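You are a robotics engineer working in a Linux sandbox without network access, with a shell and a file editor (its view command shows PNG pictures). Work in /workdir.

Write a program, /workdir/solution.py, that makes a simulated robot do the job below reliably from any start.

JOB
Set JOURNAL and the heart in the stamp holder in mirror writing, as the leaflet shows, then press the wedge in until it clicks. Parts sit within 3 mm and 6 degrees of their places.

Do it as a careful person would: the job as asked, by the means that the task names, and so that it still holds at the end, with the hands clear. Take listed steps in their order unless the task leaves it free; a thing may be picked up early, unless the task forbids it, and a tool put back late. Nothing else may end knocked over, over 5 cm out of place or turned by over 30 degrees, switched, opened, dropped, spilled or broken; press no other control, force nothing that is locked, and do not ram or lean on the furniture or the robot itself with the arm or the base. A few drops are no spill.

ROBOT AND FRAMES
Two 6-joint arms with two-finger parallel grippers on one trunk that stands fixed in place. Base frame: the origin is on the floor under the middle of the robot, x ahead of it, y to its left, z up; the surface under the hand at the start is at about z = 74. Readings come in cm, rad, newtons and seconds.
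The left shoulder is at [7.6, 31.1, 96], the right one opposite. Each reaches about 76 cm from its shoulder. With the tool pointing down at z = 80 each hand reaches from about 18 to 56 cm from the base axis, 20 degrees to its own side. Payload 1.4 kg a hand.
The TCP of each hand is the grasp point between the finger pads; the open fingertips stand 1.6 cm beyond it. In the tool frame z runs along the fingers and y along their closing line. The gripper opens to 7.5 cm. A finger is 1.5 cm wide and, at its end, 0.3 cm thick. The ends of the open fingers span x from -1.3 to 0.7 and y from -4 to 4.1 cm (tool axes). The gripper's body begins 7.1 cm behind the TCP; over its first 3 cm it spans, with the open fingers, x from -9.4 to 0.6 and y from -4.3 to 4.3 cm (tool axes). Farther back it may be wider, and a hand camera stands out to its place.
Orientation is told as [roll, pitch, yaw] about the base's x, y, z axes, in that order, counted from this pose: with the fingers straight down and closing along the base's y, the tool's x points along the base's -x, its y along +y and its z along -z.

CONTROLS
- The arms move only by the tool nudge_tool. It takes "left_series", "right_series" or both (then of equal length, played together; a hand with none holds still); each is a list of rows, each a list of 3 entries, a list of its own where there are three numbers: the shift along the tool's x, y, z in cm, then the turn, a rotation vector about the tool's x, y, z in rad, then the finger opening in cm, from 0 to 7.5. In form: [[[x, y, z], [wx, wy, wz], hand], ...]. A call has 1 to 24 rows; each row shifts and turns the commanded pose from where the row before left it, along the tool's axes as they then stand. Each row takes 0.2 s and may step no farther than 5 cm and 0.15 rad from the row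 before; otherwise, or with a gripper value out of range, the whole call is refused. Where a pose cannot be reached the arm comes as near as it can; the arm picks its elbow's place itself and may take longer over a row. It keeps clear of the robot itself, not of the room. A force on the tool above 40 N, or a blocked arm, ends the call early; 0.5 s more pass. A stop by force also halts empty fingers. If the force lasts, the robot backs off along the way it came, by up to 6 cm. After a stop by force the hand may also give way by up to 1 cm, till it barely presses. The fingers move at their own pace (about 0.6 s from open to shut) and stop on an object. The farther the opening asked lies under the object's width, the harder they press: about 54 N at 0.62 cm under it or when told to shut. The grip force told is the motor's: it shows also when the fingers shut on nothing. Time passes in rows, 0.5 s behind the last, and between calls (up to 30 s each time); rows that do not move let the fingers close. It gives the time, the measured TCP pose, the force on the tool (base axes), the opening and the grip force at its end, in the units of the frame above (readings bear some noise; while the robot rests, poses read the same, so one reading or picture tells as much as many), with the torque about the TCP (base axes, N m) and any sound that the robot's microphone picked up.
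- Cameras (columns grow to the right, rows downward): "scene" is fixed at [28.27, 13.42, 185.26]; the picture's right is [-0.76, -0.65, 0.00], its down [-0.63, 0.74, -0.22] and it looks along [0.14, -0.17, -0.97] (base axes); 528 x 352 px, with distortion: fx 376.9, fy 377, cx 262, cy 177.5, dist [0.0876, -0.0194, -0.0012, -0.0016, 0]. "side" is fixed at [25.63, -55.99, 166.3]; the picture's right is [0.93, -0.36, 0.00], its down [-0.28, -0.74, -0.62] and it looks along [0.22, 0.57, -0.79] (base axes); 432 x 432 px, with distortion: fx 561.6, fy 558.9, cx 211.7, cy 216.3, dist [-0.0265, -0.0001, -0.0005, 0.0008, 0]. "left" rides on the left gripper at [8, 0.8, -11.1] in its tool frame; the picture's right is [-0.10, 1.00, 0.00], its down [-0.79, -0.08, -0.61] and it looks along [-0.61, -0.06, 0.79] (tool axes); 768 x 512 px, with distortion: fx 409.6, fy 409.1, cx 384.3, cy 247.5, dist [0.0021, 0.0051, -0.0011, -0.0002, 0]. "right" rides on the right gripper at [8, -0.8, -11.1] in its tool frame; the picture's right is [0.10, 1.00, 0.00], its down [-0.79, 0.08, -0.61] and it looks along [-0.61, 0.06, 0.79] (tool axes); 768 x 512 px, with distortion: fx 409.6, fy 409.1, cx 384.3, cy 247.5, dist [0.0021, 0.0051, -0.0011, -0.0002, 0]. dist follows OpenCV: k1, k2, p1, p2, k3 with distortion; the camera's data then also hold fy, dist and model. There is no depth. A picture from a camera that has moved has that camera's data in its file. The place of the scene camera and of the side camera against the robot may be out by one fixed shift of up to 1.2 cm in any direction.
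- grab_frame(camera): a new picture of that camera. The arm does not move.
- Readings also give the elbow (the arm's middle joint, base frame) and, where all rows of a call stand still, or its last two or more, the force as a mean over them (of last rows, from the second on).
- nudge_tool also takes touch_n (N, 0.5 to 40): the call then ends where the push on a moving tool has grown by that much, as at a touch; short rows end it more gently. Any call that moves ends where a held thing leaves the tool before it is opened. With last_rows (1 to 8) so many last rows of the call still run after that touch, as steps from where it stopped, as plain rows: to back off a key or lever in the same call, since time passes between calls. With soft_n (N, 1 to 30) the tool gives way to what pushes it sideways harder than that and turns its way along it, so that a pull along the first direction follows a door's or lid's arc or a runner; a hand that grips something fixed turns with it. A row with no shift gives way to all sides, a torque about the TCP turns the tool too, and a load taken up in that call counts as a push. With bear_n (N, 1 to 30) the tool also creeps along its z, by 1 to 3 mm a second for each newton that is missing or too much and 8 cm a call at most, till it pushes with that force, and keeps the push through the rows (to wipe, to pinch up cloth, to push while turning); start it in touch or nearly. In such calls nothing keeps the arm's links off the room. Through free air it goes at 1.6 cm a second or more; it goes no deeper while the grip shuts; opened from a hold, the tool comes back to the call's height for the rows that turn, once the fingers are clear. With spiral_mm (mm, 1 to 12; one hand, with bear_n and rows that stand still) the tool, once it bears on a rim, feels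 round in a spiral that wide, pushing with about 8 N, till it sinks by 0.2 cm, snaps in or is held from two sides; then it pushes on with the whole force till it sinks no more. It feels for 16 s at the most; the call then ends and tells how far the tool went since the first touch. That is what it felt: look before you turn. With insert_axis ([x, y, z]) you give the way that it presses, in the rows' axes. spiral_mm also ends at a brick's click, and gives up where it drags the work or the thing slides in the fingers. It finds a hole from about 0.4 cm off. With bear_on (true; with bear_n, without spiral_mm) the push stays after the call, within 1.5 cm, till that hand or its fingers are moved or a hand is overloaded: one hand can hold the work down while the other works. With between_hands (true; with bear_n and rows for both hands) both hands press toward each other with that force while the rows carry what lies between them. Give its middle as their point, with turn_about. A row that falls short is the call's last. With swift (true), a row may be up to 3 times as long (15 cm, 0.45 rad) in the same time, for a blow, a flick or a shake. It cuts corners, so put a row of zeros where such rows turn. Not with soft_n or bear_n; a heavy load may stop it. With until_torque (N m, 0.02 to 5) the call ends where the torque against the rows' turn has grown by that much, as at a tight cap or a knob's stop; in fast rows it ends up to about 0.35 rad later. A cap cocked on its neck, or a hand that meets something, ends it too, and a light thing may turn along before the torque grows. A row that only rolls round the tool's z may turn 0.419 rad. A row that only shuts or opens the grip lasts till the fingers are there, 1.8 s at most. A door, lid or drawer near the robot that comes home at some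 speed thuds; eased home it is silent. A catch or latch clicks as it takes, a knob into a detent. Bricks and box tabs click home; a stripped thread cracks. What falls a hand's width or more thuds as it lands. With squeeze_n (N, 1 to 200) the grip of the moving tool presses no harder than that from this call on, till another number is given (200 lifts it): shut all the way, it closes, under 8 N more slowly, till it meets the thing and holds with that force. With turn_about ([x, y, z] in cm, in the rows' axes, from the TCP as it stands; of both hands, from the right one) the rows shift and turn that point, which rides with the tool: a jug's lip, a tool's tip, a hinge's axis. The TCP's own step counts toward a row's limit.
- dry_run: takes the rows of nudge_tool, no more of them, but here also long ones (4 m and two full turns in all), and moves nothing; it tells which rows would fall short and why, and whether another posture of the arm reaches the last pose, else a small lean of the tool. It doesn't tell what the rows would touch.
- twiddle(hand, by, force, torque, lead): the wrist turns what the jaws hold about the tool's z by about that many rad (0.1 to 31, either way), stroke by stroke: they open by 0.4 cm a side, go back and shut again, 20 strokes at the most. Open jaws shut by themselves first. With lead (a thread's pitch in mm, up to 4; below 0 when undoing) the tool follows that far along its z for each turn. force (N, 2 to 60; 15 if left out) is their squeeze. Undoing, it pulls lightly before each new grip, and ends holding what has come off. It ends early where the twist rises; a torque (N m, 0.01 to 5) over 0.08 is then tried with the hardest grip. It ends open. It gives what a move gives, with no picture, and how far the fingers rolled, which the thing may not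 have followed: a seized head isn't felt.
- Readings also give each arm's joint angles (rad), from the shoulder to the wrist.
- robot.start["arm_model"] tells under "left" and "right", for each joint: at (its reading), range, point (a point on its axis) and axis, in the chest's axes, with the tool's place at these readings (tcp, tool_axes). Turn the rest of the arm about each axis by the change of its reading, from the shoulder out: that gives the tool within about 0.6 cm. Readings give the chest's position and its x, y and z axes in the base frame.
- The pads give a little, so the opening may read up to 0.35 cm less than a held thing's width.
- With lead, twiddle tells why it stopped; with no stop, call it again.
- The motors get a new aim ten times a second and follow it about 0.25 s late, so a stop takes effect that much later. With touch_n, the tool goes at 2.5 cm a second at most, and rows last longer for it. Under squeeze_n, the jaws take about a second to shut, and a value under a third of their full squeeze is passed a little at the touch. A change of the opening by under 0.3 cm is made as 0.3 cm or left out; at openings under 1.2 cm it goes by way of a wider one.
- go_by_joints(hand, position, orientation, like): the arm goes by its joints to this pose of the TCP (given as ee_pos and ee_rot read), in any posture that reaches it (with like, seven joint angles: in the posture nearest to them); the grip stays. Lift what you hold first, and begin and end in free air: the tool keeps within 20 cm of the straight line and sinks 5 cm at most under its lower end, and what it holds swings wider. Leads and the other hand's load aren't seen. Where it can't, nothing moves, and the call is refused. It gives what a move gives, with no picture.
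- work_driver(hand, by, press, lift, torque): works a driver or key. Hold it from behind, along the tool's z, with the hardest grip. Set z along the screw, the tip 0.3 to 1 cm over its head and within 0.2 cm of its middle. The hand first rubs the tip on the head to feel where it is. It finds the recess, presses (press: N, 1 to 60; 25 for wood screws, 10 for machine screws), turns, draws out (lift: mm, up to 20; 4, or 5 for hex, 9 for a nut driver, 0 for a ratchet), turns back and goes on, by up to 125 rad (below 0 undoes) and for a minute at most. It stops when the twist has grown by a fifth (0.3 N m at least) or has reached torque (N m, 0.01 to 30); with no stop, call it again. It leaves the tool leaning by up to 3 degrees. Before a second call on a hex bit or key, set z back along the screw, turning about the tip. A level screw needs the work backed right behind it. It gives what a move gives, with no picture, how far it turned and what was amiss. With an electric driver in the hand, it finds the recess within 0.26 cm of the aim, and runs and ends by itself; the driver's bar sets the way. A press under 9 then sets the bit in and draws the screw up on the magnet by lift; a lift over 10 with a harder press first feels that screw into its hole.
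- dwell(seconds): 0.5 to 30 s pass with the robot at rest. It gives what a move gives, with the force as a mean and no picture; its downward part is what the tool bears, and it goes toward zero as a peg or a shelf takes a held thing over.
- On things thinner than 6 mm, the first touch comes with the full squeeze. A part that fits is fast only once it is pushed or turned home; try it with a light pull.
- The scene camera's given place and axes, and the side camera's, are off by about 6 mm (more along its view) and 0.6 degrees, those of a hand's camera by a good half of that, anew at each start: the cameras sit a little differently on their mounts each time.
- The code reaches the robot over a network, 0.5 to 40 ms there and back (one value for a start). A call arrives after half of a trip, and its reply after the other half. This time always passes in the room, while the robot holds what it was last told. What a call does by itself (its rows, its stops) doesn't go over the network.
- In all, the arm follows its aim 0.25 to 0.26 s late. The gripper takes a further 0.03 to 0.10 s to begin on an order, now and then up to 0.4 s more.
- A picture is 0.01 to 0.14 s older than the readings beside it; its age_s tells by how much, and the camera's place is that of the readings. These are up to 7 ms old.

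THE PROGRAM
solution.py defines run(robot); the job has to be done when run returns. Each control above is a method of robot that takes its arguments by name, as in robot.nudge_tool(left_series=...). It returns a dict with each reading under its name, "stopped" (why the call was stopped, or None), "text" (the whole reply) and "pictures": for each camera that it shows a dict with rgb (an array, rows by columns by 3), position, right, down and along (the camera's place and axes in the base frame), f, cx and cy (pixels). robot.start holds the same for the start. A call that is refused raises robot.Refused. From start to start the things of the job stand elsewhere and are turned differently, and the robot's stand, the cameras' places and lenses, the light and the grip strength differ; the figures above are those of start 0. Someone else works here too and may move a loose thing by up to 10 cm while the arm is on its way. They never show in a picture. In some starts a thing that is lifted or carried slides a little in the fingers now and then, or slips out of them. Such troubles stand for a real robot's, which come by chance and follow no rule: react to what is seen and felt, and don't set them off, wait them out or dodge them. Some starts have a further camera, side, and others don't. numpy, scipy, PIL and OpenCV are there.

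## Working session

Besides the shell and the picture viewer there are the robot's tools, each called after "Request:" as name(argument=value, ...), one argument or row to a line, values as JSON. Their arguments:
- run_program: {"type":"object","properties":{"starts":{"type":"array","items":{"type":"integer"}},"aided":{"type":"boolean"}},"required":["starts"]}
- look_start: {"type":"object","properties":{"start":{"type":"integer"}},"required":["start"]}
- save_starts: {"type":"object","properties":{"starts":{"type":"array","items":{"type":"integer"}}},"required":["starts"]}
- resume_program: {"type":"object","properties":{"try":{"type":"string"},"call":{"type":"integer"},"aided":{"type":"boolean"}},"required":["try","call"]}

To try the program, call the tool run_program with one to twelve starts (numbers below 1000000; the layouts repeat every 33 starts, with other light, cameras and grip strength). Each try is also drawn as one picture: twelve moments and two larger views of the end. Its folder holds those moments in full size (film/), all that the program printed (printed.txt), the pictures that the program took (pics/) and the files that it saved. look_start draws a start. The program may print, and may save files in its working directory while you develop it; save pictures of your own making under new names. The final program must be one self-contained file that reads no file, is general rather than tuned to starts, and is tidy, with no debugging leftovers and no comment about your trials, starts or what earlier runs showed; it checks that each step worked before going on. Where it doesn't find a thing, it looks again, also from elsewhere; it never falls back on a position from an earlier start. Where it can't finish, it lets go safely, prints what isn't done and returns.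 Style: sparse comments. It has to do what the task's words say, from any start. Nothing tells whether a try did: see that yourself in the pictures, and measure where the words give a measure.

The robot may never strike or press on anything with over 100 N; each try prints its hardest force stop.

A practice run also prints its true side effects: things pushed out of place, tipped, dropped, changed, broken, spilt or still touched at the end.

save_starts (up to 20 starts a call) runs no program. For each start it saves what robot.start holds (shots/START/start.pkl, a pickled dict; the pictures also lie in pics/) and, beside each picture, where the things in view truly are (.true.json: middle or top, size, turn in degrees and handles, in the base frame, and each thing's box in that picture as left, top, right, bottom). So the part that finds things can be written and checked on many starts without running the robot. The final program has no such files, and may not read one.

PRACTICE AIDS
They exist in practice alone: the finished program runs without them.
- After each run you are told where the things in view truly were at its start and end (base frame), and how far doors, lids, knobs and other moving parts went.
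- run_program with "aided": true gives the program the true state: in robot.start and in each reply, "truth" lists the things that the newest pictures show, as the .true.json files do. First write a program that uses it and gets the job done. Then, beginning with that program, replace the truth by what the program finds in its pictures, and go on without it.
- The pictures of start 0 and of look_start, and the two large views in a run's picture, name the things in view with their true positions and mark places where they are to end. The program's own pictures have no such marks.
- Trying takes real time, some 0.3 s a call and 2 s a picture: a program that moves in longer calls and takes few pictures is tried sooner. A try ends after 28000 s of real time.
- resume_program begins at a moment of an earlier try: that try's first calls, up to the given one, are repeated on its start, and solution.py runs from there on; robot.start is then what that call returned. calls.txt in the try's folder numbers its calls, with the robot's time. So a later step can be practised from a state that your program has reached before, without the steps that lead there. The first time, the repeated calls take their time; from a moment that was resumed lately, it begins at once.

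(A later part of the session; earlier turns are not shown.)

```bash
cd /workdir; mkdir -p dev tmp; cat > dev/a1.py <<'E'
import json,pickle,glob,numpy as np,cv2
ims=[];sides=[]
for s in range(33):
    d=pickle.load(open(f'shots/{s}/start.pkl','rb'))
    t={x['name']:x for x in json.load(open(f'shots/{s}/pics/000_scene.true.json'))['things']}
    print(s,list(d['pictures']),np.round(d['pictures']['scene']['position']),d['pictures']['scene']['rgb'].shape,round(d['pictures']['scene']['f']),d['pictures']['left']['rgb'].shape,round(d['pictures']['left']['f']),d['left_ee_pos'],d['right_ee_pos'])
    for k,v in t.items():
        if 'block' not in k and 'wedge' not in k: print('    ',k,v['centre'],v['yaw'],v['size'])
    print('     ',' | '.join(f"{k.split()[1] if 'letter' in k else k.split()[0]} {v['centre'][0]},{v['centre'][1]} {v['yaw']:.0f} {v['size'][0]}" for k,v in t.items() if 'block' in k or 'wedge' in k))
    im=cv2.resize(d['pictures']['scene']['rgb'],(528,352)); cv2.putText(im,str(s),(5,20),0,0.7,(255,0,0),2); ims.append(im)
for k in range(3):
    g=(ims+[ims[0]*0]*3)[k*12:k*12+12]
    cv2.imwrite(f'tmp/scenes{k}.png',np.vstack([np.hstack(g[i*3:i*3+3]) for i in range(4)])[:,:,::-1])
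E
python dev/a1.py
```

```text
0 ['scene', 'right', 'left', 'side'] [ 28.  13. 185.] (352, 528, 3) 377 (512, 768, 3) 410 [25.68, 46.85, 95.84] [26.79, -45.83, 95.8]
     stamp holder [67.7, 3.2, 75.0] -88.0 [16.4, 3.6, 2.1]
     white type tray [50.6, -20.7, 74.4] -56.0 [20.0, 14.0, 0.9]
     grey type tray [51.8, 20.3, 74.4] -53.0 [20.0, 14.0, 0.9]
      j 57.5,17.7 -53 1.2 | o 52.7,14.1 -53 1.7 | u 45.1,-17.8 -56 1.6 | r 50.1,-14.4 -56 1.6 | n 49.4,18.5 -53 1.7 | a 50.8,26.5 -53 1.6 | l 46.1,22.9 -53 1.4 | heart 48.2,-22.3 -56 1.5 | locking 51.2,-26.9 -56 1.4 | t 56.2,-23.5 -56 1.4 | s 53.1,-19.0 -56 1.3 | e 54.2,22.1 -53 1.5
1 ['scene', 'right', 'left', 'side'] [ 25. -23. 174.] (352, 528, 3) 439 (512, 768, 3) 410 [31.4, 27.75, 96.02] [29.52, -40.37, 95.5]
     stamp holder [49.2, 13.3, 75.0] 22.0 [16.4, 3.6, 2.1]
     grey type tray [50.4, 30.7, 74.4] -82.0 [20.0, 14.0, 0.9]
     white type tray [44.6, -7.5, 74.4] -61.0 [20.0, 14.0, 0.9]
      j 54.2,25.7 -82 1.2 | o 48.3,24.8 -82 1.7 | u 39.3,-4.2 -61 1.6 | r 44.6,-1.3 -61 1.6 | n 47.4,30.2 -82 1.7 | a 52.6,36.5 -82 1.6 | l 46.6,35.7 -82 1.4 | heart 42.0,-9.0 -61 1.5 | locking 44.7,-13.8 -61 1.4 | e 53.4,31.1 -82 1.5 | t 49.9,-10.9 -61 1.4 | s 47.2,-6.1 -61 1.3
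2 ['scene', 'right', 'left', 'side'] [ 75.  29. 207.] (352, 528, 3) 464 (512, 768, 3) 410 [35.48, 17.38, 95.92] [31.59, -10.8, 95.95]
     stamp holder [55.2, -7.9, 75.0] -91.0 [16.4, 3.6, 2.1]
     grey type tray [42.8, 25.7, 74.4] -127.0 [20.0, 14.0, 0.9]
     white type tray [42.5, -21.8, 74.4] -103.0 [20.0, 14.0, 0.9]
      j 41.8,19.5 -127 1.2 | o 37.1,23.2 -127 1.7 | u 40.7,-15.8 -103 1.6 | r 46.6,-17.1 -103 1.6 | n 40.4,27.6 -127 1.7 | a 48.5,28.3 -127 1.6 | l 43.7,31.9 -127 1.4 | heart 39.5,-21.1 -103 1.5 | locking 38.3,-26.5 -103 1.4 | e 45.2,23.9 -127 1.5 | s 45.4,-22.4 -103 1.3 | t 44.2,-27.8 -103 1.4
3 ['scene', 'right', 'left', 'side'] [ 36. -14. 187.] (352, 528, 3) 464 (512, 768, 3) 410 [25.84, 46.88, 101.24] [26.63, -46.17, 95.81]
     stamp holder [49.8, 0.0, 75.0] 56.0 [16.4, 3.6, 2.1]
     white type tray [54.2, -23.6, 74.4] -95.0 [20.0, 14.0, 0.9]
     grey type tray [50.9, 24.7, 74.4] -110.0 [20.0, 14.0, 0.9]
      j 51.8,18.5 -110 1.2 | o 46.1,20.6 -110 1.7 | u 51.7,-17.8 -95 1.6 | r 57.6,-18.4 -95 1.6 | n 48.0,25.7 -110 1.7 | a 55.6,28.8 -110 1.6 | l 49.9,30.9 -110 1.4 | heart 51.2,-23.3 -95 1.5 | locking 50.7,-28.8 -95 1.4 | t 56.6,-29.3 -95 1.4 | s 57.1,-23.9 -95 1.3 | e 53.7,23.7 -110 1.5
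4 ['scene', 'right', 'left', 'side'] [ 52. -18. 170.] (352, 528, 3) 361 (512, 768, 3) 410 [36.63, 20.95, 95.88] [32.41, -8.63, 95.93]
     stamp holder [56.4, 2.2, 75.0] -174.0 [16.4, 3.6, 2.1]
     grey type tray [48.8, 21.6, 74.4] -125.0 [20.0, 14.0, 0.9]
     white type tray [41.2, -20.6, 74.4] -69.0 [20.0, 14.0, 0.9]
      j 48.1,15.4 -125 1.2 | o 43.2,18.8 -125 1.7 | u 36.4,-16.5 -69 1.6 | r 42.0,-14.4 -69 1.6 | n 46.3,23.3 -125 1.7 | a 54.4,24.4 -125 1.6 | l 49.5,27.8 -125 1.4 | heart 38.4,-21.7 -69 1.5 | locking 40.4,-26.8 -69 1.4 | e 51.3,19.9 -125 1.5 | s 44.0,-19.5 -69 1.3 | t 46.0,-24.6 -69 1.4
5 ['scene', 'right', 'left', 'side'] [ 33. -10. 168.] (352, 528, 3) 331 (512, 768, 3) 410 [37.34, 23.33, 95.84] [26.53, -6.24, 95.98]
     stamp holder [48.7, 2.4, 75.0] 45.0 [16.4, 3.6, 2.1]
     grey type tray [55.7, 28.0, 74.4] -94.0 [20.0, 14.0, 0.9]
     white type tray [49.6, -21.8, 74.4] -108.0 [20.0, 14.0, 0.9]
      j 58.2,22.3 -94 1.2 | o 52.3,22.8 -94 1.7 | u 48.5,-15.6 -108 1.6 | r 54.2,-17.5 -108 1.6 | n 52.7,28.3 -94 1.7 | a 59.1,33.3 -94 1.6 | l 53.1,33.8 -94 1.4 | heart 46.8,-20.8 -108 1.5 | locking 45.1,-26.1 -108 1.4 | e 58.7,27.8 -94 1.5 | s 52.5,-22.7 -108 1.3 | t 50.8,-27.9 -108 1.4
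6 ['scene', 'right', 'left', 'side'] [ 29. -17. 185.] (352, 528, 3) 464 (512, 768, 3) 410 [28.27, 43.41, 95.97] [23.88, -48.82, 98.18]
     stamp holder [62.4, -7.7, 75.0] 57.0 [16.4, 3.6, 2.1]
     grey type tray [47.3, 13.1, 74.4] -101.0 [20.0, 14.0, 0.9]
      j 49.2,7.1 -101 1.2 | o 43.3,8.3 -101 1.7 | u 57.2,-26.5 -83 1.6 | r 63.1,-25.7 -83 1.6 | n 44.4,13.7 -101 1.7 | a 51.4,17.9 -101 1.6 | l 45.5,19.1 -101 1.4 | heart 57.9,-32.0 -83 1.5 | locking 58.6,-37.4 -83 1.4 | e 50.3,12.5 -101 1.5
7 ['scene', 'right', 'left', 'side'] [ 36.  69. 158.] (352, 528, 3) 464 (512, 768, 3) 410 [25.57, 47.39, 98.82] [32.35, -8.87, 95.91]
     stamp holder [57.5, 2.4, 75.0] 104.0 [16.4, 3.6, 2.1]
     white type tray [45.4, -26.1, 74.4] -93.0 [20.0, 14.0, 0.9]
     grey type tray [54.5, 28.2, 74.4] -95.0 [20.0, 14.0, 0.9]
      j 57.0,22.4 -95 1.2 | o 51.0,23.0 -95 1.7 | u 42.6,-20.5 -93 1.6 | r 48.6,-20.7 -93 1.6 | n 51.5,28.5 -95 1.7 | a 58.0,33.4 -95 1.6 | l 52.0,33.9 -95 1.4 | heart 42.4,-26.0 -93 1.5 | locking 42.1,-31.5 -93 1.4 | s 48.4,-26.2 -93 1.3 | t 48.1,-31.7 -93 1.4 | e 57.5,27.9 -95 1.5
8 ['scene', 'right', 'left', 'side'] [ 26. -35. 205.] (352, 528, 3) 464 (512, 768, 3) 410 [36.49, 21.62, 95.9] [30.62, -13.03, 95.9]
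     stamp holder [51.2, 0.3, 75.0] -165.0 [16.4, 3.6, 2.1]
     white type tray [40.5, -16.9, 74.4] -99.0 [20.0, 14.0, 0.9]
     grey type tray [47.4, 19.5, 74.4] -89.0 [20.0, 14.0, 0.9]
      j 50.6,14.1 -89 1.2 | o 44.6,14.0 -89 1.7 | u 38.5,-11.0 -99 1.6 | r 44.4,-11.9 -99 1.6 | n 44.4,19.5 -89 1.7 | a 50.3,25.1 -89 1.6 | l 44.3,25.0 -89 1.4 | heart 37.6,-16.4 -99 1.5 | locking 36.7,-21.8 -99 1.4 | s 43.5,-17.4 -99 1.3 | e 50.4,19.6 -89 1.5 | t 42.6,-22.8 -99 1.4
9 ['scene', 'right', 'left', 'side'] [ 52.   9. 180.] (352, 528, 3) 464 (512, 768, 3) 410 [24.61, 48.05, 101.96] [31.41, -11.38, 95.92]
     stamp holder [53.2, 1.9, 75.0] -142.0 [16.4, 3.6, 2.1]
     white type tray [47.0, -21.2, 74.4] -72.0 [20.0, 14.0, 0.9]
     grey type tray [46.8, 29.6, 74.4] -106.0 [20.0, 14.0, 0.9]
      j 48.2,23.5 -106 1.2 | o 42.4,25.2 -106 1.7 | u 42.5,-16.9 -72 1.6 | r 48.2,-15.1 -72 1.6 | n 44.0,30.4 -106 1.7 | a 51.3,34.0 -106 1.6 | l 45.5,35.7 -106 1.4 | heart 44.2,-22.2 -72 1.5 | locking 45.9,-27.4 -72 1.4 | s 49.9,-20.3 -72 1.3 | t 51.6,-25.5 -72 1.4 | e 49.7,28.8 -106 1.5
10 ['scene', 'right', 'left', 'side'] [ 55. -21. 211.] (352, 528, 3) 447 (512, 768, 3) 410 [27.64, 44.39, 95.83] [36.76, -20.63, 95.86]
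     stamp holder [38.0, -5.6, 75.0] -66.0 [16.4, 3.6, 2.1]
     white type tray [46.2, -33.0, 74.4] -122.0 [20.0, 14.0, 0.9]
     grey type tray [46.9, 23.5, 74.4] -58.0 [20.0, 14.0, 0.9]
      j 52.3,20.5 -58 1.2 | o 47.3,17.3 -58 1.7 | u 46.6,-26.8 -122 1.6 | r 51.7,-30.0 -122 1.6 | n 44.3,21.9 -58 1.7 | a 46.5,29.8 -58 1.6 | l 41.4,26.6 -58 1.4 | heart 43.7,-31.4 -122 1.5 | locking 40.8,-36.1 -122 1.4 | s 48.8,-34.6 -122 1.3 | t 45.8,-39.3 -122 1.4 | e 49.4,25.1 -58 1.5
11 ['scene', 'right', 'left', 'side'] [ 19. -10. 183.] (352, 528, 3) 435 (512, 768, 3) 410 [26.57, 45.56, 95.83] [25.6, -47.07, 95.86]
     stamp holder [56.3, -3.6, 75.0] -163.0 [16.4, 3.6, 2.1]
     grey type tray [54.6, 21.1, 74.4] -60.0 [20.0, 14.0, 0.9]
     white type tray [54.5, -25.9, 74.4] -102.0 [20.0, 14.0, 0.9]
      j 59.9,17.8 -60 1.2 | o 54.7,14.8 -60 1.7 | u 52.6,-19.9 -102 1.6 | r 58.5,-21.1 -102 1.6 | n 52.0,19.6 -60 1.7 | a 54.5,27.4 -60 1.6 | l 49.3,24.4 -60 1.4 | heart 51.5,-25.3 -102 1.5 | locking 50.4,-30.7 -102 1.4 | t 56.3,-31.9 -102 1.4 | e 57.2,22.6 -60 1.5 | s 57.4,-26.5 -102 1.3
12 ['scene', 'right', 'left', 'side'] [ 20. -25. 179.] (352, 528, 3) 464 (512, 768, 3) 410 [22.02, 50.29, 102.22] [29.35, -41.51, 95.69]
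     stamp holder [52.5, 11.9, 75.0] 2.0 [16.4, 3.6, 2.1]
     grey type tray [45.0, 30.2, 74.4] -129.0 [20.0, 14.0, 0.9]
     white type tray [52.5, -10.6, 74.4] -69.0 [20.0, 14.0, 0.9]
      j 43.8,24.1 -129 1.2 | o 39.2,27.9 -129 1.7 | u 47.8,-6.5 -69 1.6 | r 53.4,-4.4 -69 1.6 | n 42.7,32.1 -129 1.7 | a 50.8,32.6 -129 1.6 | l 46.2,36.4 -129 1.4 | heart 49.7,-11.6 -69 1.5 | locking 51.7,-16.8 -69 1.4 | e 47.3,28.3 -129 1.5 | t 57.3,-14.6 -69 1.4
13 ['scene', 'right', 'left', 'side'] [ 30.   7. 186.] (352, 528, 3) 369 (512, 768, 3) 410 [25.61, 47.11, 95.88] [26.94, -45.65, 95.88]
     stamp holder [63.8, 0.1, 75.0] -134.0 [16.4, 3.6, 2.1]
     white type tray [49.4, -23.3, 74.4] -64.0 [20.0, 14.0, 0.9]
     grey type tray [55.8, 27.4, 74.4] -65.0 [20.0, 14.0, 0.9]
      j 60.9,23.7 -65 1.2 | o 55.5,21.2 -65 1.7 | u 44.3,-19.7 -64 1.6 | r 49.6,-17.0 -64 1.6 | n 53.1,26.2 -65 1.7 | a 56.2,33.7 -65 1.6 | l 50.8,31.2 -65 1.4 | heart 46.7,-24.6 -64 1.5 | locking 49.1,-29.6 -64 1.4 | t 54.5,-26.9 -64 1.4 | s 52.1,-22.0 -64 1.3 | e 58.6,28.7 -65 1.5
14 ['scene', 'right', 'left', 'side'] [ 15. -26. 206.] (352, 528, 3) 464 (512, 768, 3) 410 [25.3, 47.5, 95.87] [31.31, -11.68, 95.9]
     stamp holder [42.0, 14.6, 75.0] 64.0 [16.4, 3.6, 2.1]
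     white type tray [45.5, -22.7, 74.4] -72.0 [20.0, 14.0, 0.9]
      j 66.0,9.5 -74 1.2 | o 60.2,7.8 -74 1.7 | u 41.0,-18.4 -72 1.6 | r 46.7,-16.6 -72 1.6 | n 58.6,13.1 -74 1.7 | a 62.8,20.1 -74 1.6 | l 57.1,18.4 -74 1.4 | heart 42.6,-23.6 -72 1.5 | locking 44.3,-28.9 -72 1.4 | s 48.4,-21.8 -72 1.3 | t 50.0,-27.0 -72 1.4
15 ['scene', 'right', 'left', 'side'] [ 61.  22. 178.] (352, 528, 3) 448 (512, 768, 3) 410 [27.72, 44.14, 99.58] [34.93, -18.47, 95.9]
     stamp holder [44.9, -4.8, 75.0] 108.0 [16.4, 3.6, 2.1]
     white type tray [47.8, -28.1, 74.4] -72.0 [20.0, 14.0, 0.9]
      j 63.7,9.0 -91 1.2 | o 57.7,9.1 -91 1.7 | u 43.2,-23.8 -72 1.6 | r 49.0,-22.0 -72 1.6 | n 57.8,14.6 -91 1.7 | a 63.9,20.0 -91 1.6 | l 57.9,20.1 -91 1.4 | heart 44.9,-29.1 -72 1.5 | locking 46.6,-34.3 -72 1.4 | s 50.6,-27.2 -72 1.3 | t 52.3,-32.5 -72 1.4
16 ['scene', 'right', 'left', 'side'] [ 13. -10. 182.] (352, 528, 3) 378 (512, 768, 3) 410 [28.1, 43.78, 95.83] [23.98, -48.92, 102.64]
     stamp holder [48.0, -6.3, 75.0] 97.0 [16.4, 3.6, 2.1]
     grey type tray [42.1, 17.1, 74.4] -113.0 [20.0, 14.0, 0.9]
     white type tray [51.2, -32.0, 74.4] -100.0 [20.0, 14.0, 0.9]
      j 42.7,10.9 -113 1.2 | o 37.2,13.3 -113 1.7 | u 49.2,-26.0 -100 1.6 | r 55.1,-27.1 -100 1.6 | n 39.4,18.3 -113 1.7 | a 47.1,21.0 -113 1.6 | l 41.6,23.4 -113 1.4 | heart 48.2,-31.4 -100 1.5 | locking 47.3,-36.9 -100 1.4 | e 44.9,15.9 -113 1.5 | t 53.2,-37.9 -100 1.4 | s 54.1,-32.5 -100 1.3
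17 ['scene', 'right', 'left', 'side'] [ 26. -21. 174.] (352, 528, 3) 433 (512, 768, 3) 410 [26.68, 46.14, 98.39] [30.3, -14.01, 95.96]
     stamp holder [44.9, 0.1, 75.0] 33.0 [16.4, 3.6, 2.1]
     white type tray [41.1, -27.5, 74.4] -62.0 [20.0, 14.0, 0.9]
     grey type tray [50.4, 22.2, 74.4] -119.0 [20.0, 14.0, 0.9]
      j 50.3,16.0 -119 1.2 | o 45.1,18.9 -119 1.7 | u 35.8,-24.0 -62 1.6 | r 41.1,-21.2 -62 1.6 | n 47.7,23.7 -119 1.7 | a 55.7,25.5 -119 1.6 | l 50.4,28.5 -119 1.4 | heart 38.4,-28.9 -62 1.5 | locking 41.0,-33.7 -62 1.4 | s 43.7,-26.1 -62 1.3 | t 46.3,-30.9 -62 1.4 | e 53.0,20.8 -119 1.5
18 ['scene', 'right', 'left', 'side'] [ 58.   3. 214.] (352, 528, 3) 464 (512, 768, 3) 410 [31.5, 10.91, 96.0] [26.35, -46.49, 95.85]
     stamp holder [52.8, 1.1, 75.0] -24.0 [16.4, 3.6, 2.1]
     grey type tray [39.6, 23.8, 74.4] -130.0 [20.0, 14.0, 0.9]
     white type tray [56.5, -26.9, 74.4] -57.0 [20.0, 14.0, 0.9]
      j 38.4,17.6 -130 1.2 | o 33.7,21.5 -130 1.7 | u 50.9,-23.9 -57 1.6 | r 56.0,-20.7 -57 1.6 | n 37.3,25.7 -130 1.7 | a 45.4,26.1 -130 1.6 | l 40.8,29.9 -130 1.4 | heart 53.9,-28.5 -57 1.5 | locking 56.9,-33.2 -57 1.4 | e 41.9,21.8 -130 1.5 | s 59.0,-25.3 -57 1.3 | t 62.0,-29.9 -57 1.4
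19 ['scene', 'right', 'left', 'side'] [ 33. -14. 186.] (352, 528, 3) 400 (512, 768, 3) 410 [26.82, 45.81, 98.77] [25.63, -47.09, 95.85]
     stamp holder [55.6, -2.4, 75.0] -167.0 [16.4, 3.6, 2.1]
     grey type tray [48.1, 18.0, 74.4] -68.0 [20.0, 14.0, 0.9]
     white type tray [58.2, -24.0, 74.4] -97.0 [20.0, 14.0, 0.9]
      j 52.9,14.0 -68 1.2 | o 47.3,11.8 -68 1.7 | u 55.9,-18.2 -97 1.6 | r 61.8,-18.9 -97 1.6 | n 45.3,16.9 -68 1.7 | a 48.8,24.2 -68 1.6 | l 43.3,22.0 -68 1.4 | heart 55.2,-23.6 -97 1.5 | locking 54.6,-29.1 -97 1.4 | e 50.9,19.1 -68 1.5 | t 60.6,-29.8 -97 1.4
20 ['scene', 'right', 'left', 'side'] [ 30. -18. 184.] (352, 528, 3) 398 (512, 768, 3) 410 [25.93, 46.96, 95.85] [26.62, -45.84, 95.81]
     stamp holder [57.5, 2.6, 75.0] -148.0 [16.4, 3.6, 2.1]
     white type tray [51.8, -26.3, 74.4] -99.0 [20.0, 14.0, 0.9]
     grey type tray [57.6, 24.8, 74.4] -116.0 [20.0, 14.0, 0.9]
      j 57.9,18.5 -116 1.2 | o 52.5,21.1 -116 1.7 | u 49.7,-20.4 -99 1.6 | r 55.6,-21.4 -99 1.6 | n 54.9,26.1 -116 1.7 | a 62.7,28.4 -116 1.6 | l 57.3,31.0 -116 1.4 | heart 48.8,-25.9 -99 1.5 | locking 48.0,-31.3 -99 1.4 | t 53.9,-32.2 -99 1.4 | s 54.8,-26.8 -99 1.3
21 ['scene', 'right', 'left', 'side'] [ 24.  13. 184.] (352, 528, 3) 464 (512, 768, 3) 410 [25.93, 46.77, 98.39] [26.62, -46.12, 95.9]
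     stamp holder [57.1, -0.3, 75.0] 59.0 [16.4, 3.6, 2.1]
     white type tray [48.1, -24.8, 74.4] -124.0 [20.0, 14.0, 0.9]
     grey type tray [56.5, 25.7, 74.4] -101.0 [20.0, 14.0, 0.9]
      j 58.4,19.7 -101 1.2 | o 52.5,20.8 -101 1.7 | u 48.6,-18.5 -124 1.6 | r 53.6,-21.8 -124 1.6 | n 53.5,26.2 -101 1.7 | a 60.5,30.5 -101 1.6 | l 54.6,31.6 -101 1.4 | heart 45.6,-23.1 -124 1.5 | locking 42.6,-27.7 -124 1.4 | t 47.5,-31.0 -124 1.4 | s 50.6,-26.4 -124 1.3
22 ['scene', 'right', 'left', 'side'] [ 42. -27. 178.] (352, 528, 3) 419 (512, 768, 3) 410 [35.15, 18.09, 96.03] [26.53, -46.07, 95.88]
     stamp holder [51.4, -0.1, 75.0] 130.0 [16.4, 3.6, 2.1]
     grey type tray [50.3, 20.9, 74.4] -87.0 [20.0, 14.0, 0.9]
     white type tray [54.6, -21.1, 74.4] -81.0 [20.0, 14.0, 0.9]
      j 53.5,15.6 -87 1.2 | o 47.5,15.3 -87 1.7 | u 50.7,-16.2 -81 1.6 | r 56.6,-15.2 -81 1.6 | n 47.3,20.8 -87 1.7 | a 53.0,26.6 -87 1.6 | l 47.0,26.3 -87 1.4 | heart 51.6,-21.6 -81 1.5 | locking 52.5,-27.1 -81 1.4 | e 53.3,21.1 -87 1.5 | t 58.4,-26.1 -81 1.4 | s 57.5,-20.7 -81 1.3
23 ['scene', 'right', 'left', 'side'] [ 20.   9. 181.] (352, 528, 3) 366 (512, 768, 3) 410 [26.04, 46.16, 99.47] [26.14, -46.34, 98.43]
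     stamp holder [40.6, 0.0, 75.0] 21.0 [16.4, 3.6, 2.1]
     grey type tray [44.5, 24.3, 74.4] -78.0 [20.0, 14.0, 0.9]
     white type tray [50.5, -26.9, 74.4] -77.0 [20.0, 14.0, 0.9]
      j 48.6,19.5 -78 1.2 | o 42.7,18.3 -78 1.7 | u 46.3,-22.3 -77 1.6 | r 52.2,-20.9 -77 1.6 | n 41.6,23.7 -78 1.7 | a 46.4,30.3 -78 1.6 | l 40.5,29.1 -78 1.4 | heart 47.6,-27.6 -77 1.5 | locking 48.9,-33.0 -77 1.4 | e 47.5,24.9 -78 1.5 | t 54.7,-31.6 -77 1.4 | s 53.4,-26.2 -77 1.3
24 ['scene', 'right', 'left', 'side'] [ 46.   9. 189.] (352, 528, 3) 376 (512, 768, 3) 410 [27.37, 44.56, 95.96] [24.9, -48.02, 98.58]
     stamp holder [68.2, -3.9, 75.0] -98.0 [16.4, 3.6, 2.1]
      j 55.8,9.2 -102 1.2 | o 49.9,10.4 -102 1.7 | u 57.9,-22.3 -117 1.6 | r 63.3,-25.0 -117 1.6 | n 51.0,15.8 -102 1.7 | a 58.0,19.9 -102 1.6 | l 52.1,21.1 -102 1.4 | heart 55.5,-27.3 -117 1.5 | locking 53.0,-32.2 -117 1.4 | t 58.4,-34.9 -117 1.4
25 ['scene', 'right', 'left', 'side'] [ 16.  11. 176.] (352, 528, 3) 388 (512, 768, 3) 410 [29.4, 40.95, 95.83] [32.44, -22.54, 95.95]
     stamp holder [68.8, -27.1, 75.0] 75.0 [16.4, 3.6, 2.1]
     white type tray [43.8, -23.8, 74.4] -58.0 [20.0, 14.0, 0.9]
     grey type tray [43.5, 10.2, 74.4] -63.0 [20.0, 14.0, 0.9]
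      j 48.7,6.7 -63 1.2 | o 43.4,3.9 -63 1.7 | u 38.4,-20.6 -58 1.6 | r 43.5,-17.5 -58 1.6 | n 40.9,8.8 -63 1.7 | a 43.7,16.5 -63 1.6 | l 38.4,13.7 -63 1.4 | heart 41.3,-25.3 -58 1.5 | locking 44.2,-30.0 -58 1.4 | s 46.4,-22.2 -58 1.3 | t 49.3,-26.9 -58 1.4 | e 46.2,11.6 -63 1.5
26 ['scene', 'right', 'left', 'side'] [ 21. -18. 173.] (352, 528, 3) 449 (512, 768, 3) 410 [27.12, 44.68, 95.65] [30.44, -13.71, 95.97]
     stamp holder [55.5, -4.0, 75.0] 82.0 [16.4, 3.6, 2.1]
     white type tray [49.0, -30.7, 74.4] -108.0 [20.0, 14.0, 0.9]
     grey type tray [48.0, 20.6, 74.4] -106.0 [20.0, 14.0, 0.9]
      j 49.4,14.5 -106 1.2 | o 43.7,16.1 -106 1.7 | u 47.8,-24.5 -108 1.6 | r 53.6,-26.4 -108 1.6 | n 45.2,21.4 -106 1.7 | a 52.4,25.1 -106 1.6 | l 46.7,26.7 -106 1.4 | heart 46.2,-29.8 -108 1.5 | locking 44.5,-35.0 -108 1.4 | s 51.9,-31.6 -108 1.3 | t 50.2,-36.8 -108 1.4 | e 50.9,19.8 -106 1.5
27 ['scene', 'right', 'left', 'side'] [ 23.  16. 178.] (352, 528, 3) 420 (512, 768, 3) 410 [24.77, 47.88, 98.38] [30.9, -12.62, 99.5]
     stamp holder [60.5, -5.1, 75.0] 70.0 [16.4, 3.6, 2.1]
     white type tray [40.4, -12.5, 74.4] -111.0 [20.0, 14.0, 0.9]
     grey type tray [52.1, 27.6, 74.4] -101.0 [20.0, 14.0, 0.9]
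      j 53.9,21.6 -101 1.2 | o 48.1,22.8 -101 1.7 | u 39.6,-6.3 -111 1.6 | r 45.2,-8.5 -111 1.6 | n 49.1,28.1 -101 1.7 | a 56.1,32.4 -101 1.6 | l 50.2,33.5 -101 1.4 | heart 37.6,-11.4 -111 1.5 | locking 35.6,-16.6 -111 1.4 | t 41.2,-18.7 -111 1.4 | s 43.2,-13.6 -111 1.3 | e 55.0,27.0 -101 1.5
28 ['scene', 'right', 'left', 'side'] [ 32.  29. 173.] (352, 528, 3) 426 (512, 768, 3) 410 [29.57, 40.67, 95.7] [29.95, -25.6, 95.97]
     stamp holder [71.0, -23.8, 75.0] -85.0 [16.4, 3.6, 2.1]
     white type tray [49.7, -32.3, 74.4] -76.0 [20.0, 14.0, 0.9]
     grey type tray [46.7, 9.4, 74.4] -108.0 [20.0, 14.0, 0.9]
      j 47.9,3.3 -108 1.2 | o 42.1,5.1 -108 1.7 | u 45.5,-27.6 -76 1.6 | r 51.3,-26.2 -76 1.6 | n 43.8,10.4 -108 1.7 | a 51.3,13.7 -108 1.6 | l 45.5,15.6 -108 1.4 | heart 46.8,-33.0 -76 1.5 | locking 48.1,-38.3 -76 1.4 | s 52.6,-31.5 -76 1.3 | t 54.0,-36.9 -76 1.4 | e 49.6,8.5 -108 1.5
29 ['scene', 'right', 'left', 'side'] [ 54.   9. 179.] (352, 528, 3) 464 (512, 768, 3) 410 [26.18, 46.51, 95.84] [25.76, -8.99, 100.08]
     stamp holder [48.0, 3.1, 75.0] -177.0 [16.4, 3.6, 2.1]
     white type tray [45.4, -27.9, 74.4] -81.0 [20.0, 14.0, 0.9]
     grey type tray [44.0, 22.9, 74.4] -109.0 [20.0, 14.0, 0.9]
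      j 45.0,16.7 -109 1.2 | o 39.4,18.7 -109 1.7 | u 41.5,-22.9 -81 1.6 | r 47.4,-22.0 -81 1.6 | n 41.2,23.9 -109 1.7 | a 48.7,27.1 -109 1.6 | l 43.0,29.1 -109 1.4 | heart 42.4,-28.4 -81 1.5 | locking 43.3,-33.8 -81 1.4 | s 48.3,-27.4 -81 1.3 | e 46.9,21.9 -109 1.5 | t 49.2,-32.8 -81 1.4
30 ['scene', 'right', 'left', 'side'] [ 19.   9. 175.] (352, 528, 3) 386 (512, 768, 3) 410 [28.77, 42.03, 95.7] [34.28, -19.51, 95.89]
     stamp holder [64.6, -17.6, 75.0] 75.0 [16.4, 3.6, 2.1]
     white type tray [44.2, -24.0, 74.4] -112.0 [20.0, 14.0, 0.9]
     grey type tray [44.4, 8.3, 74.4] -99.0 [20.0, 14.0, 0.9]
      j 46.5,2.4 -99 1.2 | o 40.6,3.4 -99 1.7 | u 43.4,-17.8 -112 1.6 | r 49.0,-20.0 -112 1.6 | n 41.4,8.8 -99 1.7 | a 48.2,13.3 -99 1.6 | l 42.3,14.2 -99 1.4 | heart 41.4,-22.9 -112 1.5 | locking 39.3,-28.0 -112 1.4 | s 46.9,-25.1 -112 1.3 | t 44.9,-30.2 -112 1.4 | e 47.4,7.8 -99 1.5
31 ['scene', 'right', 'left', 'side'] [  2.  -4. 213.] (352, 528, 3) 464 (512, 768, 3) 410 [26.78, 45.37, 97.75] [25.66, -47.45, 99.47]
     stamp holder [58.4, -2.5, 75.0] -86.0 [16.4, 3.6, 2.1]
     white type tray [50.7, -24.7, 74.4] -127.0 [20.0, 14.0, 0.9]
     grey type tray [51.6, 17.9, 74.4] -87.0 [20.0, 14.0, 0.9]
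      j 54.9,12.6 -87 1.2 | o 48.9,12.3 -87 1.7 | u 51.6,-18.5 -127 1.6 | r 56.4,-22.1 -127 1.6 | n 48.6,17.8 -87 1.7 | a 54.3,23.6 -87 1.6 | l 48.3,23.3 -87 1.4 | heart 48.3,-22.9 -127 1.5 | locking 45.0,-27.3 -127 1.4 | t 49.8,-30.9 -127 1.4 | s 53.1,-26.5 -127 1.3 | e 54.6,18.1 -87 1.5
32 ['scene', 'right', 'left', 'side'] [ 25.   3. 186.] (352, 528, 3) 464 (512, 768, 3) 410 [24.46, 48.43, 102.0] [27.67, -44.03, 95.79]
     stamp holder [48.8, 1.2, 75.0] -172.0 [16.4, 3.6, 2.1]
     grey type tray [48.1, 33.4, 74.4] -112.0 [20.0, 14.0, 0.9]
     white type tray [54.6, -21.1, 74.4] -125.0 [20.0, 14.0, 0.9]
      j 48.8,27.2 -112 1.2 | o 43.3,29.5 -112 1.7 | u 55.3,-14.9 -125 1.6 | r 60.2,-18.3 -125 1.6 | n 45.4,34.6 -112 1.7 | a 53.0,37.3 -112 1.6 | l 47.4,39.6 -112 1.4 | heart 52.1,-19.4 -125 1.5 | locking 49.0,-23.9 -125 1.4 | t 53.9,-27.3 -125 1.4 | e 50.9,32.3 -112 1.5 | s 57.1,-22.8 -125 1.3
```

View /workdir/tmp/scenes0.png

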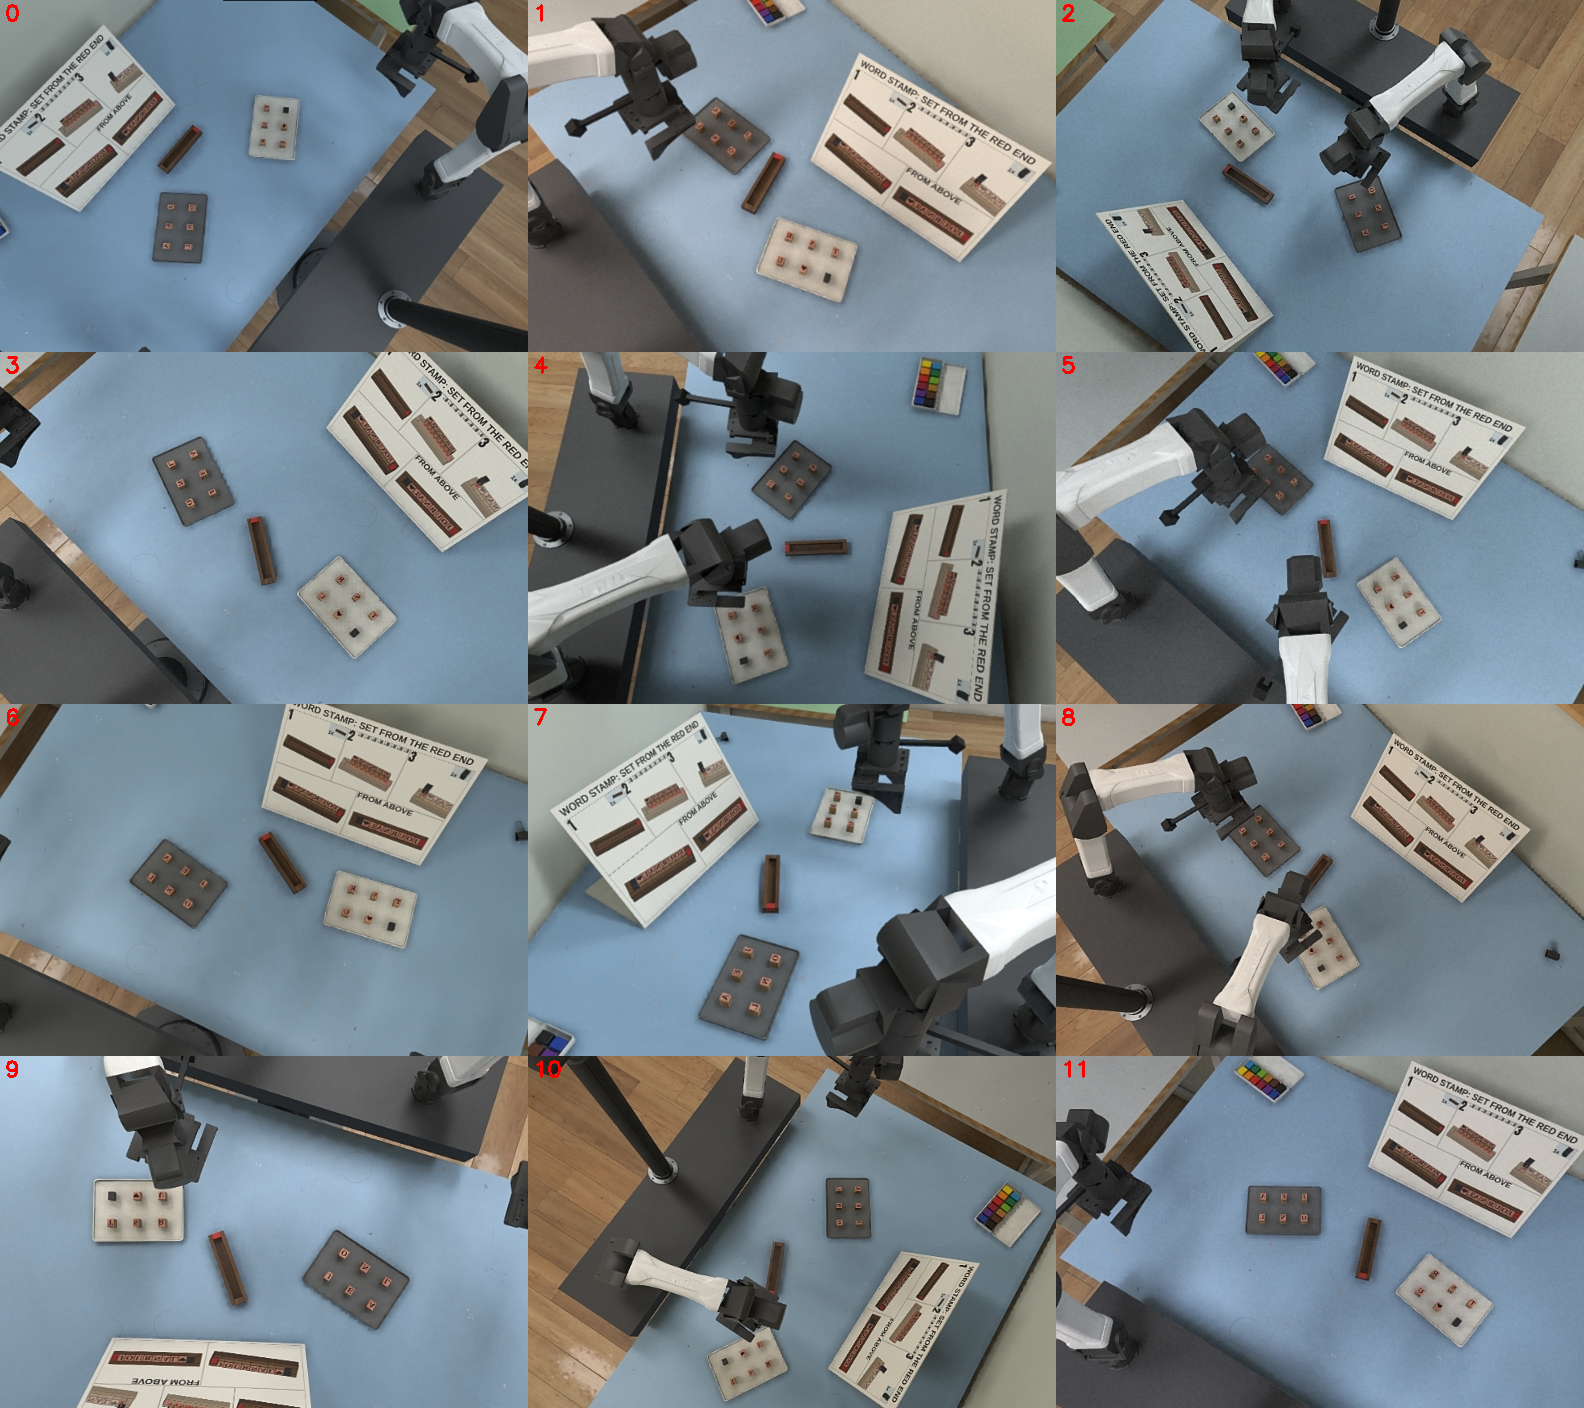

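```bash
cd /workdir; cat > dev/a2.py <<'E'
import json,pickle,glob,numpy as np,cv2
from collections import defaultdict
rel=defaultdict(list)
for s in range(33):
    t={}
    for f in glob.glob(f'shots/{s}/pics/*.true.json'):
        t.update({x['name']:x for x in json.load(open(f))['things']})
    for tray,names in (('grey type tray','joanle'),('white type tray',['u','r','s','t','heart block','locking wedge'])):
        if tray not in t: continue
        T=t[tray];a=np.radians(T['yaw']);R=np.array([[np.cos(a),np.sin(a)],[-np.sin(a),np.cos(a)]])
        for n in names:
            n=n if len(n)>1 else f'letter {n} block'
            if n in t: rel[n].append(list(R@(np.array(t[n]['centre'][:2])-T['centre'][:2]))+[t[n]['yaw']-T['yaw']])
for n,v in rel.items(): print(n,len(v),np.round(np.mean(v,0),2),np.round(np.std(v,0),2))
ims=[]
for s in (1,7,11,3):
    d=pickle.load(open(f'shots/{s}/start.pkl','rb'))
    ims.append(cv2.resize(d['pictures']['side']['rgb'],(700,700),interpolation=cv2.INTER_CUBIC))
cv2.imwrite('tmp/a.png',np.vstack([np.hstack(ims[:2]),np.hstack(ims[2:])])[:,:,::-1])
E
python dev/a2.py
```

```text
letter j block 30 [5.5  2.99 0.  ] [0.04 0.05 0.  ]
letter o block 30 [ 5.48 -3.    0.  ] [0.05 0.06 0.  ]
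letter a block 30 [-5.5   3.02  0.  ] [0.03 0.05 0.  ]
letter n block 30 [-0.01 -3.    0.  ] [0.05 0.04 0.  ]
letter l block 30 [-5.51 -2.98  0.  ] [0.05 0.04 0.  ]
letter e block 28 [-0.    3.02  0.  ] [0.03 0.03 0.  ]
letter u block 31 [-5.5  -3.01  0.  ] [0.04 0.06 0.  ]
letter r block 31 [-5.5   2.99  0.  ] [0.04 0.06 0.  ]
letter s block 29 [-0.01  2.99  0.  ] [0.04 0.04 0.  ]
letter t block 31 [5.49 3.   0.  ] [0.04 0.04 0.  ]
heart block 31 [-0. -3.  0.] [0.05 0.04 0.  ]
locking wedge 31 [ 5.51 -2.99  0.  ] [0.04 0.04 0.  ]
```

View /workdir/tmp/a.png

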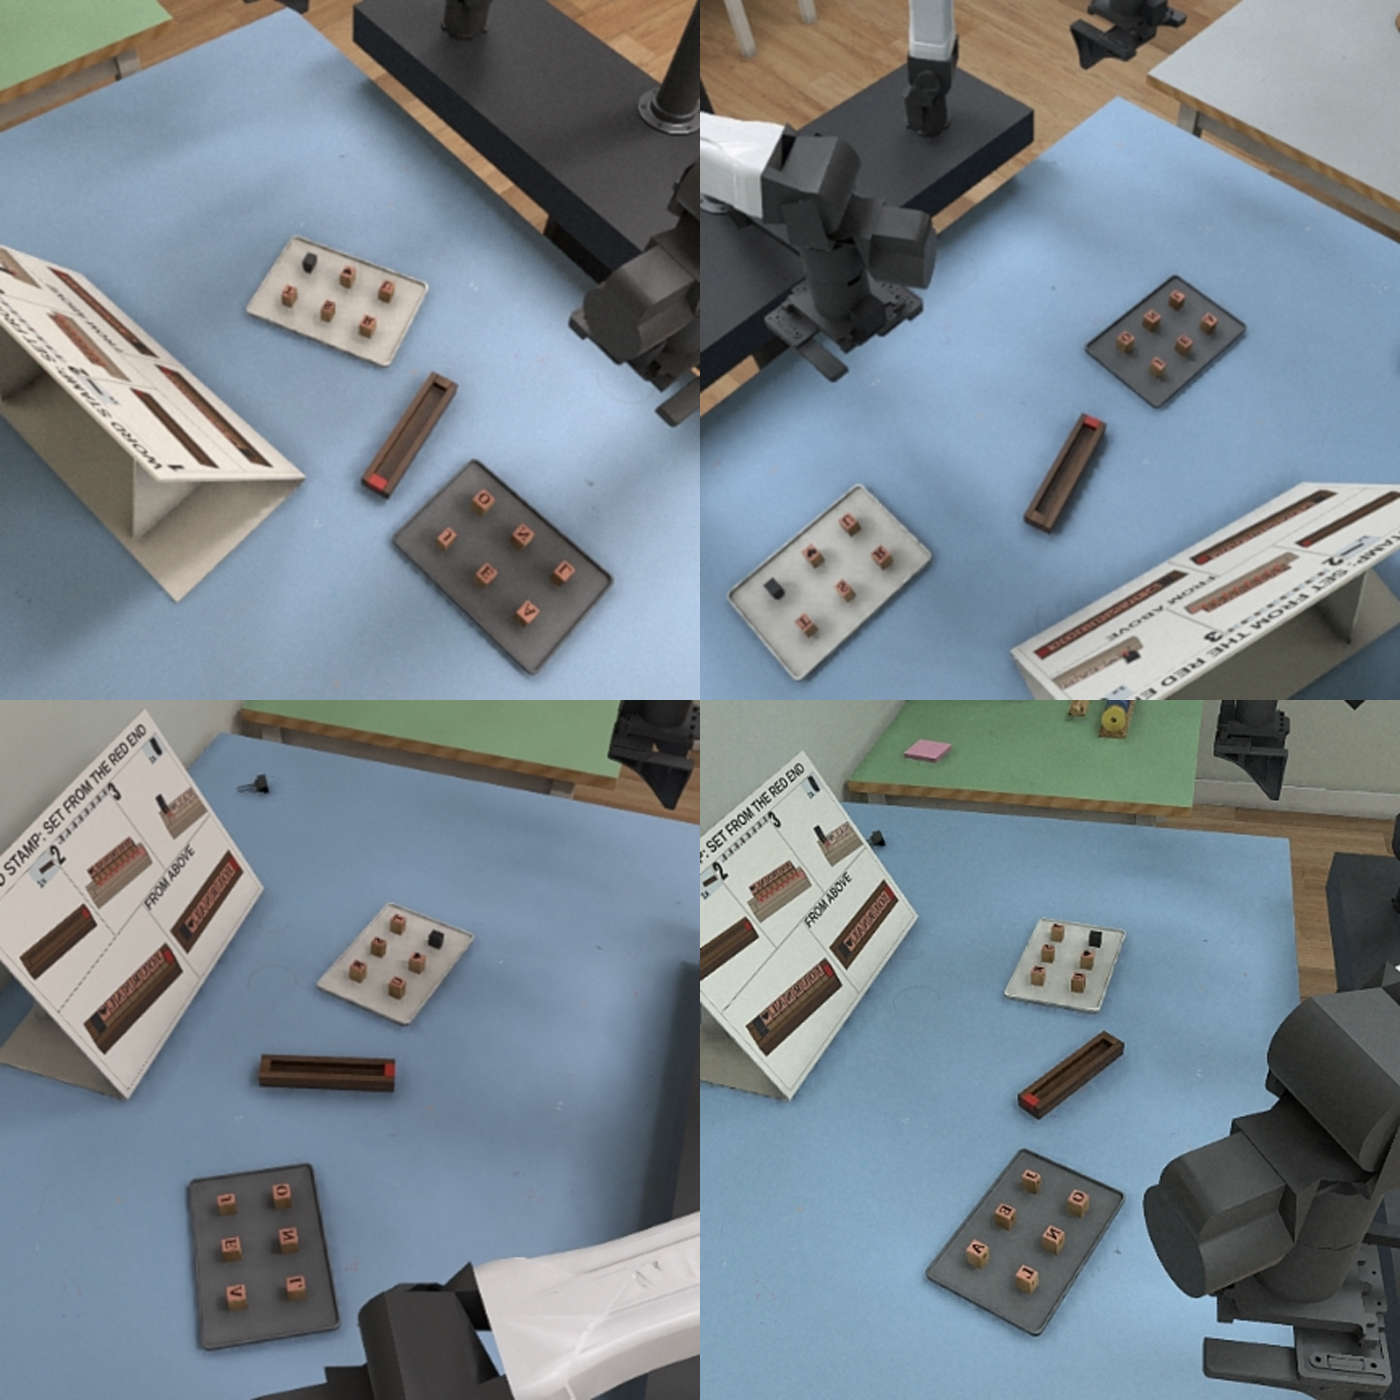

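```bash
cd /workdir; cat > dev/exlib.py <<'E'
import numpy as np, pickle, time
from scipy.spatial.transform import Rotation as Ro
R0=np.diag([-1.,1,-1])
def rot(rpy): return Ro.from_euler('xyz',rpy).as_matrix()@R0
LOG=[]
def keep(tag,r):
    LOG.append((tag,{k:v for k,v in r.items()}))
    return r
def save():
    pickle.dump(LOG,open('log.pkl','wb'))
class Arm:
    def __init__(s,robot,side):
        s.r=robot;s.side=side;st=robot.start
        s.p=np.array(st[side+'_ee_pos'],float);s.R=rot(st[side+'_ee_rot']);s.o=st[side+'_opening'];s.last=st
    def rows(s,p,R,o,step=4.0,turn=0.14):
        p=np.array(p,float);w=Ro.from_matrix(s.R.T@R).as_rotvec()
        n=int(max(1,np.ceil(np.linalg.norm(p-s.p)/step),np.ceil(np.linalg.norm(w)/turn)))
        out=[];Rk=s.R.copy();dR=Ro.from_rotvec(w/n).as_matrix()
        for i in range(n):
            out.append([list(map(float,Rk.T@(p-s.p)/n)),list(map(float,w/n)),float(o)]);Rk=Rk@dR
        return out
    def go(s,p,R=None,o=None,step=4.0,still=0,**kw):
        R=s.R if R is None else R;o=s.o if o is None else o
        rows=s.rows(p,R,o,step)+[[[0,0,0],[0,0,0],float(o)]]*still
        for i in range(0,len(rows),24):
            r=s.r.nudge_tool(**{s.side+'_series':rows[i:i+24]},**kw)
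        s.p=np.array(p,float);s.R=R;s.o=o;s.last=r
        keep(('move',s.side,s.p.copy(),s.R.copy()),r)
        m=np.array(r[s.side+'_ee_pos']);e=Ro.from_matrix(rot(r[s.side+'_ee_rot'])@R.T).as_rotvec()
        print(s.side,'t',r['time_s'],'cmd',np.round(s.p,2),'err',np.round(m-s.p,2),np.round(np.degrees(e),1),'F',r[s.side+'_wrist_force'],'o',r[s.side+'_opening'],r['stopped'],list(r.get('pictures',{})))
        return r
    def look(s,tag=''):
        return keep(('look',s.side,tag),s.r.grab_frame(camera=s.side))
E
cat > dev/ex1.py <<'E'
def run(robot):
    T={t['name']:t for t in robot.start['truth']}
    keep(('start',),robot.start)
    L=Arm(robot,'left');Rr=Arm(robot,'right')
    t=time.time()
    r=L.go([40,20,96],rot([0,0,0]));print(r['text']);print(r.keys(),time.time()-t)
    r=L.look();print(r['text']);print(r.keys(),time.time()-t)
    L.go([55,8,92],rot([0,-0.3,-0.3]));L.look('leaflet')
    L.go([62,4,92],rot([0,-0.3,-0.3]));L.look('leaflet')
    L.go([66,-6,90],rot([0,-0.3,-0.3]));L.look('leaflet')
    h=np.array(T['stamp holder']['centre'])
    L.go(h+[-2,0,9],rot([0,0,0]));L.look('holder')
    L.go(h+[0,0,5],rot([0,0,0]));L.look('holder')
    L.go(h+[0,0,5],rot([0,0,-1.5]));L.look('holder')
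    L.go(h+[0,0,12],rot([0,0,0]))
    b=T['letter n block'];h=np.array(b['centre']);y=np.radians(b['yaw'])
    L.go(h+[0,0,12],rot([0,0,y]));L.look('tray')
    L.go(h+[0,0,5],rot([0,0,y]));L.look('tray')
    L.go(h+[0,0,5],rot([0,0,y]),3.0,still=3);L.look('tray')
    L.go(h+[0,0,5],rot([0,0,y]),1.8,still=3);L.look('tray')
    L.go(h+[0,0,5],rot([0,0,y]),0,still=3);L.look('tray')
    b=T['heart block'];h=np.array(b['centre']);y=np.radians(b['yaw'])
    Rr.go(h+[0,0,12],rot([0,0,y]));Rr.look('tray')
    b=T['locking wedge'];h=np.array(b['centre'])
    Rr.go(h+[0,0,5],rot([0,0,y]));Rr.look('tray')
    Rr.go(h+[0,0,5],rot([0,0,y+np.pi/2]));Rr.look('tray')
    save()
E
cat dev/exlib.py dev/ex1.py > solution.py
```

```text
(no output)
```

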